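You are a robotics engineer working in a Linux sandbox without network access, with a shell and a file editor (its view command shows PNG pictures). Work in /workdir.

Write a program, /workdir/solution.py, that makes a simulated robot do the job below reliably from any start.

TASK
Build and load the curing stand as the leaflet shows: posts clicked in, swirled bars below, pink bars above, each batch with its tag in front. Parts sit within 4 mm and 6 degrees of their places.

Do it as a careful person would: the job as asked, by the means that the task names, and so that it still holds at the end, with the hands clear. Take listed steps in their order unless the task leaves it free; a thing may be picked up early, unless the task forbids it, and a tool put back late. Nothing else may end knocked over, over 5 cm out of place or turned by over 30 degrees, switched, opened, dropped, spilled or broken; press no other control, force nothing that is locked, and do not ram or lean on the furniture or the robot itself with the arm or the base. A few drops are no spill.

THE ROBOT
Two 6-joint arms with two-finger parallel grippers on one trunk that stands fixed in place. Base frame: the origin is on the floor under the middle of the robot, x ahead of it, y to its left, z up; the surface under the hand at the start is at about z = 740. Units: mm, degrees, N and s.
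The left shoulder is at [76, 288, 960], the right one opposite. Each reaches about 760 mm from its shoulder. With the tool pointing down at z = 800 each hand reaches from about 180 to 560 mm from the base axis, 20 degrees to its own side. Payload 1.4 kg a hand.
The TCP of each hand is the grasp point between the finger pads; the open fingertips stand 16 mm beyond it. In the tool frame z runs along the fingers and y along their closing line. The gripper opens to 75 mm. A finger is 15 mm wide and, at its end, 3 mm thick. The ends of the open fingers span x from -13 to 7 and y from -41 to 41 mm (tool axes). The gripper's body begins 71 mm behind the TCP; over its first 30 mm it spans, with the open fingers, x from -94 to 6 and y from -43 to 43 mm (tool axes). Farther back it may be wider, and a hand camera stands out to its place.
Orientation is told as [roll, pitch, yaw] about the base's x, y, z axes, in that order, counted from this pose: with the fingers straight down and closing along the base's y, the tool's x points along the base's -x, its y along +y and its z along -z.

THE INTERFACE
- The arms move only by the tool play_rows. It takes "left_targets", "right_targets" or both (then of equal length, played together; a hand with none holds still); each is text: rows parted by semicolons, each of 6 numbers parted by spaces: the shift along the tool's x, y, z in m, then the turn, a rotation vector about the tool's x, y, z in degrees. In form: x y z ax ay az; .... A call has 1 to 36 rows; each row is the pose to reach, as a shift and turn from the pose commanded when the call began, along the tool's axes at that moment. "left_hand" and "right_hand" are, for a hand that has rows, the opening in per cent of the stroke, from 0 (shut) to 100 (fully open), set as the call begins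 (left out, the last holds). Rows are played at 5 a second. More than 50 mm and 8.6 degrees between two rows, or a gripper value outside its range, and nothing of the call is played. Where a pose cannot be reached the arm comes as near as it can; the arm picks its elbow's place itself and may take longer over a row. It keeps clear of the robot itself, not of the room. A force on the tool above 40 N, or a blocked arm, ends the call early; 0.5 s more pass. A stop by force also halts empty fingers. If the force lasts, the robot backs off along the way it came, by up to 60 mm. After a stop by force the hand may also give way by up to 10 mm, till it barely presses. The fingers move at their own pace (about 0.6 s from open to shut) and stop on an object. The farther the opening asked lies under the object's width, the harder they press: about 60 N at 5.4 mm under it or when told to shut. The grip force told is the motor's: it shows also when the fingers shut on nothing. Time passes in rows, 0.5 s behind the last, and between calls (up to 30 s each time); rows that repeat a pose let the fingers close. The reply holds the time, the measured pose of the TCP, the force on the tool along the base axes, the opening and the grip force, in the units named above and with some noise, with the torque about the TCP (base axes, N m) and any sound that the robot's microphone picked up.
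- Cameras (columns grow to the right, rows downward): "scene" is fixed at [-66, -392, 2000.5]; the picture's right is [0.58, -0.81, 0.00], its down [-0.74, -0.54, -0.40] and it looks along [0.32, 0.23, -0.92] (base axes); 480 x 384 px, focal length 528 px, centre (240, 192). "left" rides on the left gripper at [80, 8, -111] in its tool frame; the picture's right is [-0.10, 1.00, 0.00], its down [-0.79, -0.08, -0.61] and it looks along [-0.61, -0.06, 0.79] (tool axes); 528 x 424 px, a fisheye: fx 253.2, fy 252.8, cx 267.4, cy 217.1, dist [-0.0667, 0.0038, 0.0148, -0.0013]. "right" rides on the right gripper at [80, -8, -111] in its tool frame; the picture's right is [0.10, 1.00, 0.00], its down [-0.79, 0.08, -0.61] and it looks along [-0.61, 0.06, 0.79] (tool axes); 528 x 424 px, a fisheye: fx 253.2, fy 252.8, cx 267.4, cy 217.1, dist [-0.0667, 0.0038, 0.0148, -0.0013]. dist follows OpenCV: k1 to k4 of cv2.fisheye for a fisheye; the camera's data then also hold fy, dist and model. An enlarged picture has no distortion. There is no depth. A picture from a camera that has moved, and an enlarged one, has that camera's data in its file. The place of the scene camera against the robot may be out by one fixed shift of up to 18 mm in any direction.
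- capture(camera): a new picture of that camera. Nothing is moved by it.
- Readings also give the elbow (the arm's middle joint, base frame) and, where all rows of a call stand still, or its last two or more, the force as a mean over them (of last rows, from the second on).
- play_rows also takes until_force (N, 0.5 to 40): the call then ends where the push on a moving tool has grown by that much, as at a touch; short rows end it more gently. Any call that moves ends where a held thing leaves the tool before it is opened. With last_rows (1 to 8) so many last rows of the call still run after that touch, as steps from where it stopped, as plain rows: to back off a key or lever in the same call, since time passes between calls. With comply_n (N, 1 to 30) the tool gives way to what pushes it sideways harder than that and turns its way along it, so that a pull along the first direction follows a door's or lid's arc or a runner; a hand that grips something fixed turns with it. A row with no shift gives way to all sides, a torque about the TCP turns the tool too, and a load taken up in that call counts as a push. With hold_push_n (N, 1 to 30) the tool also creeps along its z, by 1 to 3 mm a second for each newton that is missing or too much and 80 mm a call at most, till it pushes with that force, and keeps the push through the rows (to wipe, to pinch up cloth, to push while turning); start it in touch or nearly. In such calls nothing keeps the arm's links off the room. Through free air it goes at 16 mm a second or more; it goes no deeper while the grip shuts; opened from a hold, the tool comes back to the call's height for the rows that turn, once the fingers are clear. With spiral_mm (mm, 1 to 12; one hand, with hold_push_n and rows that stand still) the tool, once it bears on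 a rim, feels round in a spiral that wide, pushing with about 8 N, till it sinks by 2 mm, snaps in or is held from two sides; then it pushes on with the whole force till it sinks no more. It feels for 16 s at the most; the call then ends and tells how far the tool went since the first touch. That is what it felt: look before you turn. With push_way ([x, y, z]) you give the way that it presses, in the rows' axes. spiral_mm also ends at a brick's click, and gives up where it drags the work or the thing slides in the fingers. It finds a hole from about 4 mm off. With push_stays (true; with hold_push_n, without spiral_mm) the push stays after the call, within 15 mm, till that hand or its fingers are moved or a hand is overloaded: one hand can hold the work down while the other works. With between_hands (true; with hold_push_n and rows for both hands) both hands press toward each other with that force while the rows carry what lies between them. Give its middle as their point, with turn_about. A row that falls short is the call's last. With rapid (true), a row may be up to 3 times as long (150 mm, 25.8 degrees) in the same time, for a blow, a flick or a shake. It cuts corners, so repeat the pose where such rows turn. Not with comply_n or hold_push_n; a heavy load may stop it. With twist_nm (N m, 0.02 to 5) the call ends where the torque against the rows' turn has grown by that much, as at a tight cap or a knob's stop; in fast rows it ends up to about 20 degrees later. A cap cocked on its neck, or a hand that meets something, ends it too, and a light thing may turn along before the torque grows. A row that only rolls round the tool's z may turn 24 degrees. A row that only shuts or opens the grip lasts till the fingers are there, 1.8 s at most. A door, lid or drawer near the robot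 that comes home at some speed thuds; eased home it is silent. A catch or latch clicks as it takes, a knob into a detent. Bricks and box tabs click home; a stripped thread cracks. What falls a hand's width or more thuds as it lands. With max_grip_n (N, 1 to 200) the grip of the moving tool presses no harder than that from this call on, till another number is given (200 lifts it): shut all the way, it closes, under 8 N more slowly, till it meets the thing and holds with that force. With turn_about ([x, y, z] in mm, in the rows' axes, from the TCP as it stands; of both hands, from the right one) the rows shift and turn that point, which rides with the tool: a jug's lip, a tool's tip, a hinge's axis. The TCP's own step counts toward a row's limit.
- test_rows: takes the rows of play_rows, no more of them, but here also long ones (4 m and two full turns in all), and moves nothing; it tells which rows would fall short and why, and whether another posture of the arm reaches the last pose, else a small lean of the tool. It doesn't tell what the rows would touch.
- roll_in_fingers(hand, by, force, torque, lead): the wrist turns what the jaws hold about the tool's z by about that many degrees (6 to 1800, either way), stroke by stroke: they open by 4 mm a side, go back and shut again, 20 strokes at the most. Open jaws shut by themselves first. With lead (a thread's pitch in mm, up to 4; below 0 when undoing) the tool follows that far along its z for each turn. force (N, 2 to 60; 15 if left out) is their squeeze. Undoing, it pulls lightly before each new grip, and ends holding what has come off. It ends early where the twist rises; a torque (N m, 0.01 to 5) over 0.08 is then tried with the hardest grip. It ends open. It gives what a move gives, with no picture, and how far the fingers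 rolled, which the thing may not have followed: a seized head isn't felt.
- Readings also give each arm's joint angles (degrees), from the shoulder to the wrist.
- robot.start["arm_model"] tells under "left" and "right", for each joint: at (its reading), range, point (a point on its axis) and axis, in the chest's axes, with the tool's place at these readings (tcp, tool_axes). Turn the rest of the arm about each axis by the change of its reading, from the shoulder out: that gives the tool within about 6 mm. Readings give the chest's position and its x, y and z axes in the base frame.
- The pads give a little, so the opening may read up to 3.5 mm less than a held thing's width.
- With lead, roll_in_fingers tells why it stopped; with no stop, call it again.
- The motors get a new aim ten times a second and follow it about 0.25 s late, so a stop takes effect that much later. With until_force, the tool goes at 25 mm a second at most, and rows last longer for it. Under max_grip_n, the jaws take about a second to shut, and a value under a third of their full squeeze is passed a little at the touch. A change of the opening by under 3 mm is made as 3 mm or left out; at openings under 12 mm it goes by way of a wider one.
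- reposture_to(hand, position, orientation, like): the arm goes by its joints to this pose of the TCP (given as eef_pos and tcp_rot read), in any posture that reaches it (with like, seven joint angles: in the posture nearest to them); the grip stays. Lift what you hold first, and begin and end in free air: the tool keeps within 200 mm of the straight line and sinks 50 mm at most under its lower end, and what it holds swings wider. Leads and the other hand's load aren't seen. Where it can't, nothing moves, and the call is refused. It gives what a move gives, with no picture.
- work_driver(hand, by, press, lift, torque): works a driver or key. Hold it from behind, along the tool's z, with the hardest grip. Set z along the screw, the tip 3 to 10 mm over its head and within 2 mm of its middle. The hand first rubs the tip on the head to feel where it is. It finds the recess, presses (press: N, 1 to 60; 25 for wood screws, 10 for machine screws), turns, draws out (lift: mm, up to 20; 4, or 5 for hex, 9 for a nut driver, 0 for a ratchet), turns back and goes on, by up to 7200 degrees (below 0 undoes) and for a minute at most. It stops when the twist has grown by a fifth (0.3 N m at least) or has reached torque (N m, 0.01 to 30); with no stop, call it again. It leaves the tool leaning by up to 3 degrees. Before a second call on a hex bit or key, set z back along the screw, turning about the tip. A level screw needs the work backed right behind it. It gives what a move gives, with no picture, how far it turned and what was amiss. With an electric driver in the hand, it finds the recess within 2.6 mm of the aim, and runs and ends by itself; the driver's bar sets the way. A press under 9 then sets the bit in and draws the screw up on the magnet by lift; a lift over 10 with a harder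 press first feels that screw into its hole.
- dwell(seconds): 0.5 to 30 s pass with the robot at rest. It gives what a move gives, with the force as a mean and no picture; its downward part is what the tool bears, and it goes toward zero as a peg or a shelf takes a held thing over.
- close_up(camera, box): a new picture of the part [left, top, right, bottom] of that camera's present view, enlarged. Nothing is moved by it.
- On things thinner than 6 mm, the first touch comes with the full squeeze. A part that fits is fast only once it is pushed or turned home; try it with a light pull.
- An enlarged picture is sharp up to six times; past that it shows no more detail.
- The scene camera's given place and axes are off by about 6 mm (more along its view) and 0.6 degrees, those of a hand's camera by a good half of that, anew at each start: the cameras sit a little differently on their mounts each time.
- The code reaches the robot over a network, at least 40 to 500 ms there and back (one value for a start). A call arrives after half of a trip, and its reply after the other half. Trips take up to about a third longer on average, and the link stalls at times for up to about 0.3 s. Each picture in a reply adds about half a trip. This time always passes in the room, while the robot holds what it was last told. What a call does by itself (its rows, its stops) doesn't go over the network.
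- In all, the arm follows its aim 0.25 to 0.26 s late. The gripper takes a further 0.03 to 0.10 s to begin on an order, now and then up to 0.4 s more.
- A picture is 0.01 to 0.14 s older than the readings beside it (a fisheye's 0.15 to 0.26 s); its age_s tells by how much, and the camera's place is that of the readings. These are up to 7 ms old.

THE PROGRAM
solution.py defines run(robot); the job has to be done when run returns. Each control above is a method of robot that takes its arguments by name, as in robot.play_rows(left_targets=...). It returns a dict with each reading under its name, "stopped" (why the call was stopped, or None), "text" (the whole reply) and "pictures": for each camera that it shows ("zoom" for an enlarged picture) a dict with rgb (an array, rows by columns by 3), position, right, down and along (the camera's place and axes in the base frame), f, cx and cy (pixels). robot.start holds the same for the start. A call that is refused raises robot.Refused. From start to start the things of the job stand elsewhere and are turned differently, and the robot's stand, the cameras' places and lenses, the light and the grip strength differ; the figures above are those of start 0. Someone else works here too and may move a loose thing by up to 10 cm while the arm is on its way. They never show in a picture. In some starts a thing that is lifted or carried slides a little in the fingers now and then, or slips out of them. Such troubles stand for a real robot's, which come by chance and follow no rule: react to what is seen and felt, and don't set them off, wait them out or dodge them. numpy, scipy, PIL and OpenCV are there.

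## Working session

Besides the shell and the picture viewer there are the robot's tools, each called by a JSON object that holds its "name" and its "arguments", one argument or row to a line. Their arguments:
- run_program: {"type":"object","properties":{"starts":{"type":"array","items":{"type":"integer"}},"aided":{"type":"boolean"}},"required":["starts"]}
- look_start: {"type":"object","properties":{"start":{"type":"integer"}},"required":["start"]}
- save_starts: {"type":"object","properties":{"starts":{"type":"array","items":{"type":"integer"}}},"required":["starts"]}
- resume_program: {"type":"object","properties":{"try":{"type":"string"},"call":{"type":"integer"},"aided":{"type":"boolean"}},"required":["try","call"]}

Start 0 reads:
t: 0.0
left_eef_pos: [322.9, 78.8, 958.5]
left_tcp_rot: [-0.7, -0.1, -0.7]
left_wrist_force: [-1.0, 1.1, -0.2]
left_wrist_torque: [-0.03, 0.01, -0.03]
left_opening: 75.0
left_grip_force: 0.1
left_joint angles: [35.6, 23.3, 0.0, 81.2, 75.0, 89.4, 34.9]
left_elbow: [160.9, 226.9, 1202.0]
right_eef_pos: [330.5, -214.5, 989.6]
right_tcp_rot: [0.6, 0.0, 0.2]
right_wrist_force: [-0.9, 0.1, -0.2]
right_wrist_torque: [0.03, 0.02, 0.01]
right_opening: 75.0
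right_grip_force: 0.0
right_joint angles: [15.0, 11.6, 0.0, 89.6, 78.6, 89.4, 14.7]
right_elbow: [131.2, -281.0, 1219.1]
chest position: [-0.1, 0.0, 960.1]
chest axes: [[1.0, 0.0, 0.0], [0.0, 1.0, 0.0], [0.0, 0.0, 1.0]]
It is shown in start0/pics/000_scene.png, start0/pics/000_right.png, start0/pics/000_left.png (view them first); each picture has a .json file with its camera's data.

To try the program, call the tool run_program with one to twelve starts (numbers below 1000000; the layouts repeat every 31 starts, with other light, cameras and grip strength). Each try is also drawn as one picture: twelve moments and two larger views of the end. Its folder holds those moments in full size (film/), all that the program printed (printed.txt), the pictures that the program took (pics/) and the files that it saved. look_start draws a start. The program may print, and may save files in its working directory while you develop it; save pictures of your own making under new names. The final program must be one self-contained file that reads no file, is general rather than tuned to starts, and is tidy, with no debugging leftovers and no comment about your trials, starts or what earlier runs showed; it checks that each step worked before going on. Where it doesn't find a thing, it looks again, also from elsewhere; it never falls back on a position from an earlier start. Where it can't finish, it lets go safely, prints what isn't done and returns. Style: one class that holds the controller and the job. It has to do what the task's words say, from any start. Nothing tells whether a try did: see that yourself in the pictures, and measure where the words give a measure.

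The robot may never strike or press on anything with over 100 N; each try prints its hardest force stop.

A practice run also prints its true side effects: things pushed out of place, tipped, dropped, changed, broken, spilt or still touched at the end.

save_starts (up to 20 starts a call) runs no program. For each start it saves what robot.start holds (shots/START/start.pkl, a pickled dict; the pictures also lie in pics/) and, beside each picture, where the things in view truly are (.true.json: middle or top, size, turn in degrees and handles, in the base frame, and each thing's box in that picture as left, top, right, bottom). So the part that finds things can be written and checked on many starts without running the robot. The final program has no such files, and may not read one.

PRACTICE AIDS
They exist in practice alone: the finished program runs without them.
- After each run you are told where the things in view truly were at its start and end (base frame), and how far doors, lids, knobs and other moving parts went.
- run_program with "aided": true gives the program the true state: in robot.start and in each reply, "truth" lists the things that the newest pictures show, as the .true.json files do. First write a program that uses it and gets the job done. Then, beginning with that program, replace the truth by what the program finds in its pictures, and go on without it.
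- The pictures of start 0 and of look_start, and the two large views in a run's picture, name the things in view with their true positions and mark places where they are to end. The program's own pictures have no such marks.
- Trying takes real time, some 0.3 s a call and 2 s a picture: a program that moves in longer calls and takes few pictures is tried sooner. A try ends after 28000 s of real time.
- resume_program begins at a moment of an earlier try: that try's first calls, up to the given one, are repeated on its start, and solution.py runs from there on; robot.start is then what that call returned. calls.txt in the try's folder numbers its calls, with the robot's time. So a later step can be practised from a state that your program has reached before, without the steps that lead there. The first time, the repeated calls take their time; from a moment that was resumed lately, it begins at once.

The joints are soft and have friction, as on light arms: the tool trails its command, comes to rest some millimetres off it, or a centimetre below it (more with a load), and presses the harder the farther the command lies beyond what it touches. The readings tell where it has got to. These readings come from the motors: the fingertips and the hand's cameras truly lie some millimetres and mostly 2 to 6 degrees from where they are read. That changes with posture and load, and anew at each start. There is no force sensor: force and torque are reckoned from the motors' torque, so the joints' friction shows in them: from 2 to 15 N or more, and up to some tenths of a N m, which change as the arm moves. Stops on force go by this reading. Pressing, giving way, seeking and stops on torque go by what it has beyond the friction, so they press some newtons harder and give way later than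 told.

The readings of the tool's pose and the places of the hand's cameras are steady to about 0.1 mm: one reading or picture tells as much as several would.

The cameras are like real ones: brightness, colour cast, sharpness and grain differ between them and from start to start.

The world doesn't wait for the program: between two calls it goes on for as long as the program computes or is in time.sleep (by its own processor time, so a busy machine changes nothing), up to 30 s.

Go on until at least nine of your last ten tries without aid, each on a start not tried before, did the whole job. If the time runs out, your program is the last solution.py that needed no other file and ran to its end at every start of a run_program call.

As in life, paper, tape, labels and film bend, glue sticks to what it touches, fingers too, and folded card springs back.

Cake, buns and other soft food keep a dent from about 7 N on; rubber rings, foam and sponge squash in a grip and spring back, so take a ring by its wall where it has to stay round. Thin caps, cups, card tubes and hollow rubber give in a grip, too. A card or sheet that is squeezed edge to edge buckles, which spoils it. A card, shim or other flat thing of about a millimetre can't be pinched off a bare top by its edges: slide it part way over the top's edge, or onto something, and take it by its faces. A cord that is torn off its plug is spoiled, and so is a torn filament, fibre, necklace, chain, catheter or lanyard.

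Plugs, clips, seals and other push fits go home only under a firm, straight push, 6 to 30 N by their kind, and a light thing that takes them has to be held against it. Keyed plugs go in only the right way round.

```bash
cd /workdir; ls -laR . | head -50; nproc; free -g; python3 -c "import cv2, numpy, scipy; print(cv2.__version__, numpy.__version__, scipy.__version__)"; for f in start0/pics/*.json; do echo $f; cat $f; echo; done
```

```text
.:
total 16
drwxr-xr-x  4 agent agent 4096 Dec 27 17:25 .
drwxr-xr-x 22 root  root  4096 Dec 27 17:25 ..
drwxr-xr-x  2 agent agent 4096 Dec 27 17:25 pics
drwxr-xr-x  3 agent agent 4096 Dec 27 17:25 start0

./pics:
total 8
drwxr-xr-x 2 agent agent 4096 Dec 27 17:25 .
drwxr-xr-x 4 agent agent 4096 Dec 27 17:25 ..

./start0:
total 12
drwxr-xr-x 3 agent agent 4096 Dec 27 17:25 .
drwxr-xr-x 4 agent agent 4096 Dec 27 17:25 ..
drwxr-xr-x 2 agent agent 4096 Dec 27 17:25 pics

./start0/pics:
total 992
drwxr-xr-x 2 agent agent   4096 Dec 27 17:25 .
drwxr-xr-x 3 agent agent   4096 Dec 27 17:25 ..
-rw-r--r-- 1 agent agent    273 Jan  1  1970 000_left.json
-rw-r--r-- 1 agent agent 334913 Jan  1  1970 000_left.png
-rw-r--r-- 1 agent agent    268 Jan  1  1970 000_right.json
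-rw-r--r-- 1 agent agent 365375 Jan  1  1970 000_right.png
-rw-r--r-- 1 agent agent    196 Jan  1  1970 000_scene.json
-rw-r--r-- 1 agent agent 287788 Jan  1  1970 000_scene.png
2
               total        used        free      shared  buff/cache   available
Mem:               3           0           3           0           0           3
Swap:              0           0           0
4.12.0 2.3.5 1.16.1
start0/pics/000_left.json
{"position": [242.6, 88.6, 1069.4], "right": [0.112, 0.9936, -0.0143], "down": [0.7853, -0.0797, 0.6139], "along": [0.6089, -0.0799, -0.7893], "f": 253.2, "cx": 267.4, "cy": 217.1, "fy": 252.8, "dist": [-0.0667, 0.0038, 0.0148, -0.0013], "model": "fisheye", "age_s": 0.197}
start0/pics/000_right.json
{"position": [250.6, -224.7, 1100.4], "right": [-0.0993, 0.995, 0.009], "down": [0.787, 0.073, 0.6126], "along": [0.609, 0.068, -0.7903], "f": 253.2, "cx": 267.4, "cy": 217.1, "fy": 252.8, "dist": [-0.0667, 0.0038, 0.0148, -0.0013], "model": "fisheye", "age_s": 0.249}
start0/pics/000_scene.json
{"position": [-66.0, -392.0, 2000.5], "right": [0.5839, -0.8118, 0.0], "down": [-0.7445, -0.5355, -0.3986], "along": [0.3236, 0.2328, -0.9171], "f": 527.5, "cx": 240.0, "cy": 192.0, "age_s": 0.03}
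```

View /workdir/start0/pics/000_scene.png

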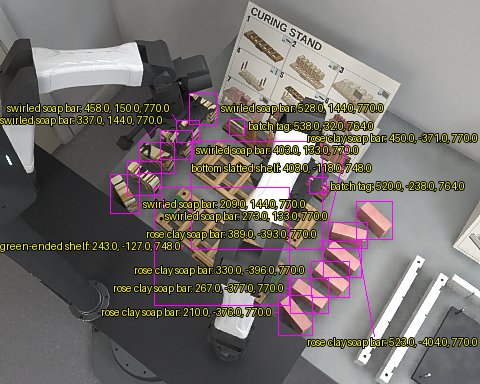

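View /workdir/start0/pics/000_right.png

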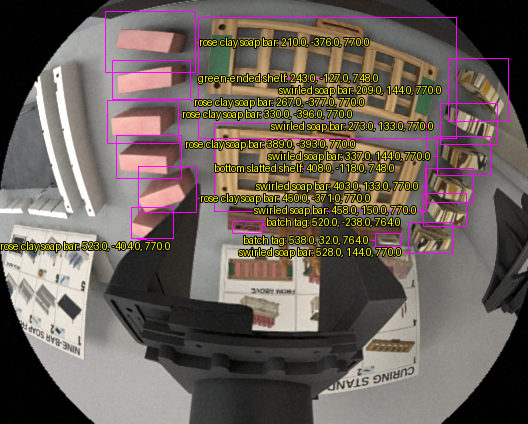

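View /workdir/start0/pics/000_left.png

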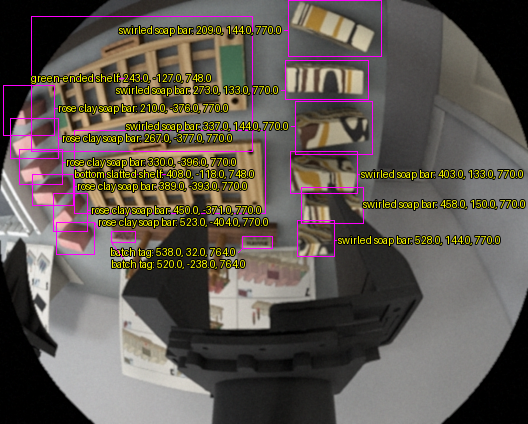

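{"name": "save_starts", "arguments": {
  "starts": [0,1,2,3,4,5,6,7,8,9]
}}

```text
shots/0: start.pkl, pics/000_scene.true.json, pics/000_right.true.json, pics/000_left.true.json
shots/1: start.pkl, pics/000_scene.true.json, pics/000_right.true.json, pics/000_left.true.json
shots/2: start.pkl, pics/000_scene.true.json, pics/000_right.true.json, pics/000_left.true.json
shots/3: start.pkl, pics/000_scene.true.json, pics/000_right.true.json, pics/000_left.true.json
shots/4: start.pkl, pics/000_scene.true.json, pics/000_right.true.json, pics/000_left.true.json
shots/5: start.pkl, pics/000_scene.true.json, pics/000_right.true.json, pics/000_left.true.json
shots/6: start.pkl, pics/000_scene.true.json, pics/000_right.true.json, pics/000_left.true.json
shots/7: start.pkl, pics/000_scene.true.json, pics/000_right.true.json, pics/000_left.true.json
shots/8: start.pkl, pics/000_scene.true.json, pics/000_right.true.json, pics/000_left.true.json
shots/9: start.pkl, pics/000_scene.true.json, pics/000_right.true.json, pics/000_left.true.json
```

```bash
cd /workdir; ls -R shots/0; for f in shots/0/pics/*.true.json; do echo $f; cat $f; echo; done; python3 -c "
import pickle
s=pickle.load(open('shots/0/start.pkl','rb'))
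for k,v in s.items():
    if k=='pictures':
        for c,p in v.items(): print(c,{a:(b.shape if hasattr(b,'shape') else b) for a,b in p.items()})
    else: print(k,':',v)
"
```

```text
shots/0:
pics
start.pkl

shots/0/pics:
000_left.json
000_left.png
000_left.true.json
000_right.json
000_right.png
000_right.true.json
000_scene.json
000_scene.png
000_scene.true.json
shots/0/pics/000_left.true.json
{"time_s": 0.0, "things": [{"name": "bottom slatted shelf", "centre": [408.0, -118.0, 748.0], "size": [340.0, 131.0, 17.0], "yaw": -92.0, "tilt": 0, "foot_top_z": [740.0, 757.0], "box": [74, 130, 265, 213]}, {"name": "green-ended shelf", "centre": [243.0, -127.0, 748.0], "size": [340.0, 131.0, 17.0], "yaw": -93.0, "tilt": 0, "foot_top_z": [740.0, 757.0], "box": [31, 16, 252, 151]}, {"name": "swirled soap bar", "centre": [209.0, 144.0, 770.0], "size": [83.0, 60.0, 28.0], "yaw": -111.0, "tilt": 90, "foot_top_z": [740.0, 800.0], "box": [288, 0, 381, 56]}, {"name": "swirled soap bar", "centre": [273.0, 133.0, 770.0], "size": [83.0, 60.0, 28.0], "yaw": -90.0, "tilt": 90, "foot_top_z": [740.0, 800.0], "box": [285, 60, 368, 99]}, {"name": "swirled soap bar", "centre": [337.0, 144.0, 770.0], "size": [83.0, 60.0, 28.0], "yaw": -81.0, "tilt": 90, "foot_top_z": [740.0, 800.0], "box": [295, 101, 372, 154]}, {"name": "swirled soap bar", "centre": [403.0, 133.0, 770.0], "size": [83.0, 60.0, 28.0], "yaw": -92.0, "tilt": 90, "foot_top_z": [740.0, 800.0], "box": [290, 151, 357, 193]}, {"name": "swirled soap bar", "centre": [458.0, 150.0, 770.0], "size": [83.0, 60.0, 28.0], "yaw": -94.0, "tilt": 90, "foot_top_z": [740.0, 800.0], "box": [301, 187, 363, 223]}, {"name": "swirled soap bar", "centre": [528.0, 144.0, 770.0], "size": [83.0, 60.0, 28.0], "yaw": -86.0, "tilt": 90, "foot_top_z": [740.0,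 800.0], "box": [297, 220, 334, 256]}, {"name": "batch tag", "centre": [538.0, 32.0, 764.0], "size": [50.0, 3.0, 36.0], "yaw": -94.0, "tilt": 0, "foot_top_z": [746.0, 782.0], "box": [242, 236, 272, 248]}, {"name": "rose clay soap bar", "centre": [210.0, -376.0, 770.0], "size": [83.0, 60.0, 28.0], "yaw": -106.0, "tilt": 90, "foot_top_z": [740.0, 800.0], "box": [3, 85, 54, 135]}, {"name": "rose clay soap bar", "centre": [267.0, -377.0, 770.0], "size": [83.0, 60.0, 28.0], "yaw": -90.0, "tilt": 90, "foot_top_z": [740.0, 800.0], "box": [10, 118, 58, 158]}, {"name": "rose clay soap bar", "centre": [330.0, -396.0, 770.0], "size": [83.0, 60.0, 28.0], "yaw": -94.0, "tilt": 90, "foot_top_z": [740.0, 800.0], "box": [19, 149, 62, 184]}, {"name": "rose clay soap bar", "centre": [389.0, -393.0, 770.0], "size": [83.0, 60.0, 28.0], "yaw": -95.0, "tilt": 90, "foot_top_z": [740.0, 800.0], "box": [32, 174, 73, 205]}, {"name": "rose clay soap bar", "centre": [450.0, -371.0, 770.0], "size": [83.0, 60.0, 28.0], "yaw": -70.0, "tilt": 90, "foot_top_z": [740.0, 800.0], "box": [53, 193, 87, 231]}, {"name": "rose clay soap bar", "centre": [523.0, -404.0, 770.0], "size": [83.0, 60.0, 28.0], "yaw": -102.0, "tilt": 90, "foot_top_z": [740.0, 800.0], "box": [56, 222, 94, 254]}, {"name": "batch tag", "centre": [520.0, -238.0, 764.0], "size": [50.0, 3.0, 36.0], "yaw": -94.0, "tilt": 0, "foot_top_z": [746.0, 782.0], "box": [111, 231, 135, 242]}]}
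shots/0/pics/000_right.true.json
{"time_s": 0.0, "things": [{"name": "bottom slatted shelf", "centre": [408.0, -118.0, 748.0], "size": [340.0, 131.0, 17.0], "yaw": -92.0, "tilt": 0, "foot_top_z": [740.0, 757.0], "box": [214, 123, 426, 211]}, {"name": "green-ended shelf", "centre": [243.0, -127.0, 748.0], "size": [340.0, 131.0, 17.0], "yaw": -93.0, "tilt": 0, "foot_top_z": [740.0, 757.0], "box": [198, 17, 456, 138]}, {"name": "swirled soap bar", "centre": [209.0, 144.0, 770.0], "size": [83.0, 60.0, 28.0], "yaw": -111.0, "tilt": 90, "foot_top_z": [740.0, 800.0], "box": [448, 58, 508, 121]}, {"name": "swirled soap bar", "centre": [273.0, 133.0, 770.0], "size": [83.0, 60.0, 28.0], "yaw": -90.0, "tilt": 90, "foot_top_z": [740.0, 800.0], "box": [440, 103, 497, 144]}, {"name": "swirled soap bar", "centre": [337.0, 144.0, 770.0], "size": [83.0, 60.0, 28.0], "yaw": -81.0, "tilt": 90, "foot_top_z": [740.0, 800.0], "box": [437, 136, 490, 175]}, {"name": "swirled soap bar", "centre": [403.0, 133.0, 770.0], "size": [83.0, 60.0, 28.0], "yaw": -92.0, "tilt": 90, "foot_top_z": [740.0, 800.0], "box": [425, 168, 473, 202]}, {"name": "swirled soap bar", "centre": [458.0, 150.0, 770.0], "size": [83.0, 60.0, 28.0], "yaw": -94.0, "tilt": 90, "foot_top_z": [740.0, 800.0], "box": [423, 193, 466, 226]}, {"name": "swirled soap bar", "centre": [528.0, 144.0, 770.0], "size": [83.0, 60.0, 28.0], "yaw": -86.0, "tilt": 90, "foot_top_z": [740.0, 800.0], "box": [408, 222, 452, 253]}, {"name": "batch tag", "centre": [538.0, 32.0, 764.0], "size": [50.0, 3.0, 36.0], "yaw": -94.0, "tilt": 0, "foot_top_z": [746.0, 782.0], "box": [375, 233, 400, 246]}, {"name": "rose clay soap bar", "centre": [210.0, -376.0, 770.0], "size": [83.0, 60.0, 28.0], "yaw": -106.0, "tilt": 90, "foot_top_z": [740.0, 800.0], "box": [105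, 11, 195, 72]}, {"name": "rose clay soap bar", "centre": [267.0, -377.0, 770.0], "size": [83.0, 60.0, 28.0], "yaw": -90.0, "tilt": 90, "foot_top_z": [740.0, 800.0], "box": [112, 60, 190, 99]}, {"name": "rose clay soap bar", "centre": [330.0, -396.0, 770.0], "size": [83.0, 60.0, 28.0], "yaw": -94.0, "tilt": 90, "foot_top_z": [740.0, 800.0], "box": [107, 100, 178, 143]}, {"name": "rose clay soap bar", "centre": [389.0, -393.0, 770.0], "size": [83.0, 60.0, 28.0], "yaw": -95.0, "tilt": 90, "foot_top_z": [740.0, 800.0], "box": [116, 135, 181, 178]}, {"name": "rose clay soap bar", "centre": [450.0, -371.0, 770.0], "size": [83.0, 60.0, 28.0], "yaw": -70.0, "tilt": 90, "foot_top_z": [740.0, 800.0], "box": [138, 166, 196, 212]}, {"name": "rose clay soap bar", "centre": [523.0, -404.0, 770.0], "size": [83.0, 60.0, 28.0], "yaw": -102.0, "tilt": 90, "foot_top_z": [740.0, 800.0], "box": [131, 207, 173, 238]}, {"name": "batch tag", "centre": [520.0, -238.0, 764.0], "size": [50.0, 3.0, 36.0], "yaw": -94.0, "tilt": 0, "foot_top_z": [746.0, 782.0], "box": [232, 221, 262, 233]}]}
shots/0/pics/000_scene.true.json
{"time_s": 0.0, "things": [{"name": "bottom slatted shelf", "centre": [408.0, -118.0, 748.0], "size": [340.0, 131.0, 17.0], "yaw": -92.0, "tilt": 0, "foot_top_z": [740.0, 757.0], "box": [191, 141, 322, 249]}, {"name": "green-ended shelf", "centre": [243.0, -127.0, 748.0], "size": [340.0, 131.0, 17.0], "yaw": -93.0, "tilt": 0, "foot_top_z": [740.0, 757.0], "box": [154, 187, 289, 305]}, {"name": "swirled soap bar", "centre": [209.0, 144.0, 770.0], "size": [83.0, 60.0, 28.0], "yaw": -111.0, "tilt": 90, "foot_top_z": [740.0, 800.0], "box": [110, 174, 139, 213]}, {"name": "swirled soap bar", "centre": [273.0, 133.0, 770.0], "size": [83.0, 60.0, 28.0], "yaw": -90.0, "tilt": 90, "foot_top_z":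 [740.0, 800.0], "box": [127, 161, 161, 195]}, {"name": "swirled soap bar", "centre": [337.0, 144.0, 770.0], "size": [83.0, 60.0, 28.0], "yaw": -81.0, "tilt": 90, "foot_top_z": [740.0, 800.0], "box": [139, 142, 174, 173]}, {"name": "swirled soap bar", "centre": [403.0, 133.0, 770.0], "size": [83.0, 60.0, 28.0], "yaw": -92.0, "tilt": 90, "foot_top_z": [740.0, 800.0], "box": [160, 130, 192, 159]}, {"name": "swirled soap bar", "centre": [458.0, 150.0, 770.0], "size": [83.0, 60.0, 28.0], "yaw": -94.0, "tilt": 90, "foot_top_z": [740.0, 800.0], "box": [176, 120, 199, 142]}, {"name": "swirled soap bar", "centre": [528.0, 144.0, 770.0], "size": [83.0, 60.0, 28.0], "yaw": -86.0, "tilt": 90, "foot_top_z": [740.0, 800.0], "box": [189, 93, 217, 124]}, {"name": "batch tag", "centre": [538.0, 32.0, 764.0], "size": [50.0, 3.0, 36.0], "yaw": -94.0, "tilt": 0, "foot_top_z": [746.0, 782.0], "box": [229, 119, 244, 135]}, {"name": "rose clay soap bar", "centre": [210.0, -376.0, 770.0], "size": [83.0, 60.0, 28.0], "yaw": -106.0, "tilt": 90, "foot_top_z": [740.0, 800.0], "box": [278, 295, 312, 335]}, {"name": "rose clay soap bar", "centre": [267.0, -377.0, 770.0], "size": [83.0, 60.0, 28.0], "yaw": -90.0, "tilt": 90, "foot_top_z": [740.0, 800.0], "box": [290, 278, 328, 313]}, {"name": "rose clay soap bar", "centre": [330.0, -396.0, 770.0], "size": [83.0, 60.0, 28.0], "yaw": -94.0, "tilt": 90, "foot_top_z": [740.0, 800.0], "box": [311, 261, 349, 297]}, {"name": "rose clay soap bar", "centre": [389.0, -393.0, 770.0], "size": [83.0, 60.0, 28.0], "yaw": -95.0, "tilt": 90, "foot_top_z": [740.0, 800.0], "box": [323, 241, 361, 277]}, {"name": "rose clay soap bar", "centre": [450.0, -371.0, 770.0], "size": [83.0, 60.0, 28.0], "yaw": -70.0, "tilt": 90, "foot_top_z": [740.0, 800.0], "box": [328, 222, 367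, 248]}, {"name": "rose clay soap bar", "centre": [523.0, -404.0, 770.0], "size": [83.0, 60.0, 28.0], "yaw": -102.0, "tilt": 90, "foot_top_z": [740.0, 800.0], "box": [356, 201, 392, 239]}, {"name": "batch tag", "centre": [520.0, -238.0, 764.0], "size": [50.0, 3.0, 36.0], "yaw": -94.0, "tilt": 0, "foot_top_z": [746.0, 782.0], "box": [309, 177, 326, 193]}]}
stopped : None
text : t: 0.0
left_eef_pos: [322.9, 78.8, 958.5]
left_tcp_rot: [-0.7, -0.1, -0.7]
left_wrist_force: [-1.0, 1.1, -0.2]
left_wrist_torque: [-0.03, 0.01, -0.03]
left_opening: 75.0
left_grip_force: 0.1
left_joint angles: [35.6, 23.3, 0.0, 81.2, 75.0, 89.4, 34.9]
left_elbow: [160.9, 226.9, 1202.0]
right_eef_pos: [330.5, -214.5, 989.6]
right_tcp_rot: [0.6, 0.0, 0.2]
right_wrist_force: [-0.9, 0.1, -0.2]
right_wrist_torque: [0.03, 0.02, 0.01]
right_opening: 75.0
right_grip_force: 0.0
right_joint angles: [15.0, 11.6, 0.0, 89.6, 78.6, 89.4, 14.7]
right_elbow: [131.2, -281.0, 1219.1]
chest position: [-0.1, 0.0, 960.1]
chest axes: [[1.0, 0.0, 0.0], [0.0, 1.0, 0.0], [0.0, 0.0, 1.0]]
t : 0.0
left_eef_pos : [322.9, 78.8, 958.5]
left_tcp_rot : [-0.7, -0.1, -0.7]
left_wrist_force : [-1.0, 1.1, -0.2]
left_wrist_torque : [-0.03, 0.01, -0.03]
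left_opening : 75.0
left_grip_force : 0.1
left_joint angles : [35.6, 23.3, 0.0, 81.2, 75.0, 89.4, 34.9]
left_elbow : [160.9, 226.9, 1202.0]
right_eef_pos : [330.5, -214.5, 989.6]
right_tcp_rot : [0.6, 0.0, 0.2]
right_wrist_force : [-0.9, 0.1, -0.2]
right_wrist_torque : [0.03, 0.02, 0.01]
right_opening : 75.0
right_grip_force : 0.0
right_joint angles : [15.0, 11.6, 0.0, 89.6, 78.6, 89.4, 14.7]
right_elbow : [131.2, -281.0, 1219.1]
chest position : [-0.1, 0.0, 960.1]
chest axes : [[1.0, 0.0, 0.0], [0.0, 1.0, 0.0], [0.0, 0.0, 1.0]]
scene {'position': (3,), 'right': (3,), 'down': (3,), 'along': (3,), 'f': 527.5, 'cx': 240.0, 'cy': 192.0, 'age_s': 0.03, 'rgb': (384, 480, 3)}
right {'position': (3,), 'right': (3,), 'down': (3,), 'along': (3,), 'f': 253.2, 'cx': 267.4, 'cy': 217.1, 'fy': 252.8, 'dist': (4,), 'model': 'fisheye', 'age_s': 0.249, 'rgb': (424, 528, 3)}
left {'position': (3,), 'right': (3,), 'down': (3,), 'along': (3,), 'f': 253.2, 'cx': 267.4, 'cy': 217.1, 'fy': 252.8, 'dist': (4,), 'model': 'fisheye', 'age_s': 0.197, 'rgb': (424, 528, 3)}
arm_model : {'left': {'at': [35.65, 23.33, 0.0, 81.22, 74.98, 89.42, 34.93], 'range': [[-148.0, 173.0], [-88.0, 118.0], [0.0, 0.0], [2.0, 175.0], [-88.0, 88.0], [2.0, 178.0], [-118.0, 118.0]], 'point': [[60.0, 300.0, -40.9], [76.2, 288.3, 0.0], [76.2, 288.3, 0.0], [161.2, 227.4, 242.4], [366.2, 80.4, 238.9], [398.8, 57.0, 165.3], [366.7, 79.6, 129.6]], 'axis': [[0.0, 0.0, -1.0], [0.5828, 0.8126, 0.0], [0.0, 0.0, 0.0], [0.5828, 0.8126, 0.0], [0.5828, 0.8126, 0.0], [0.8126, -0.5828, 0.0082], [-0.0008, 0.0129, 0.9999]], 'slides': [False, False, False, False, False, False, False], 'tcp': [322.8, 78.5, -1.4], 'tool_axes': [[-0.9999, 0.0126, -0.0009], [0.0127, 0.9998, -0.0129], [0.0008, -0.0129, -0.9999]]}, 'right': {'at': [14.97, 11.64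, 0.0, 89.58, 78.63, 89.41, 14.74], 'range': [[-148.0, 173.0], [-88.0, 118.0], [0.0, 0.0], [2.0, 175.0], [-88.0, 88.0], [2.0, 178.0], [-118.0, 118.0]], 'point': [[60.0, -300.0, -40.9], [79.3, -294.8, 0.0], [79.3, -294.8, 0.0], [130.8, -281.1, 258.6], [374.2, -216.0, 269.7], [412.6, -205.8, 195.8], [374.4, -215.6, 160.4]], 'axis': [[0.0, 0.0, 1.0], [-0.2582, 0.9661, 0.0], [0.0, 0.0, 0.0], [-0.2582, 0.9661, 0.0], [-0.2582, 0.9661, 0.0], [-0.9661, -0.2582, -0.0026], [-0.0001, 0.0106, -0.9999]], 'slides': [False, False, False, False, False, False, False], 'tcp': [330.4, -214.4, 29.5], 'tool_axes': [[-1.0, -0.004, 0.0001], [-0.004, 0.9999, 0.0106], [-0.0001, 0.0106, -0.9999]]}}
```

```bash
cd /workdir; mkdir -p v; python3 -c "
import cv2, numpy as np
for s in [0,1,2,3]:
    ims=[cv2.imread(f'shots/{s}/pics/000_{c}.png') for c in ['scene','left','right']]
    ims=[cv2.resize(i,(int(i.shape[1]*848/i.shape[0]),848),interpolation=cv2.INTER_CUBIC) for i in ims]
    cv2.imwrite(f'v/s{s}_scene.png',ims[0])
    cv2.imwrite(f'v/s{s}_hands.png',np.hstack(ims[1:]))
"
cat > solution.py <<'EOF'
import numpy as np, pickle
from PIL import Image
def run(robot):
    for i,box in enumerate([[220,0,400,144],[235,20,315,84],[275,40,355,104],[320,60,400,124],[215,55,295,119],[255,80,335,144],[300,100,380,164],[150,120,350,280]]):
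        r=robot.close_up(camera='scene',box=box)
        print(r['text'])
        print({k:(v.shape if hasattr(v,'shape') else v) for k,v in r['pictures']['zoom'].items()})
EOF
```

```text
(no output)
```

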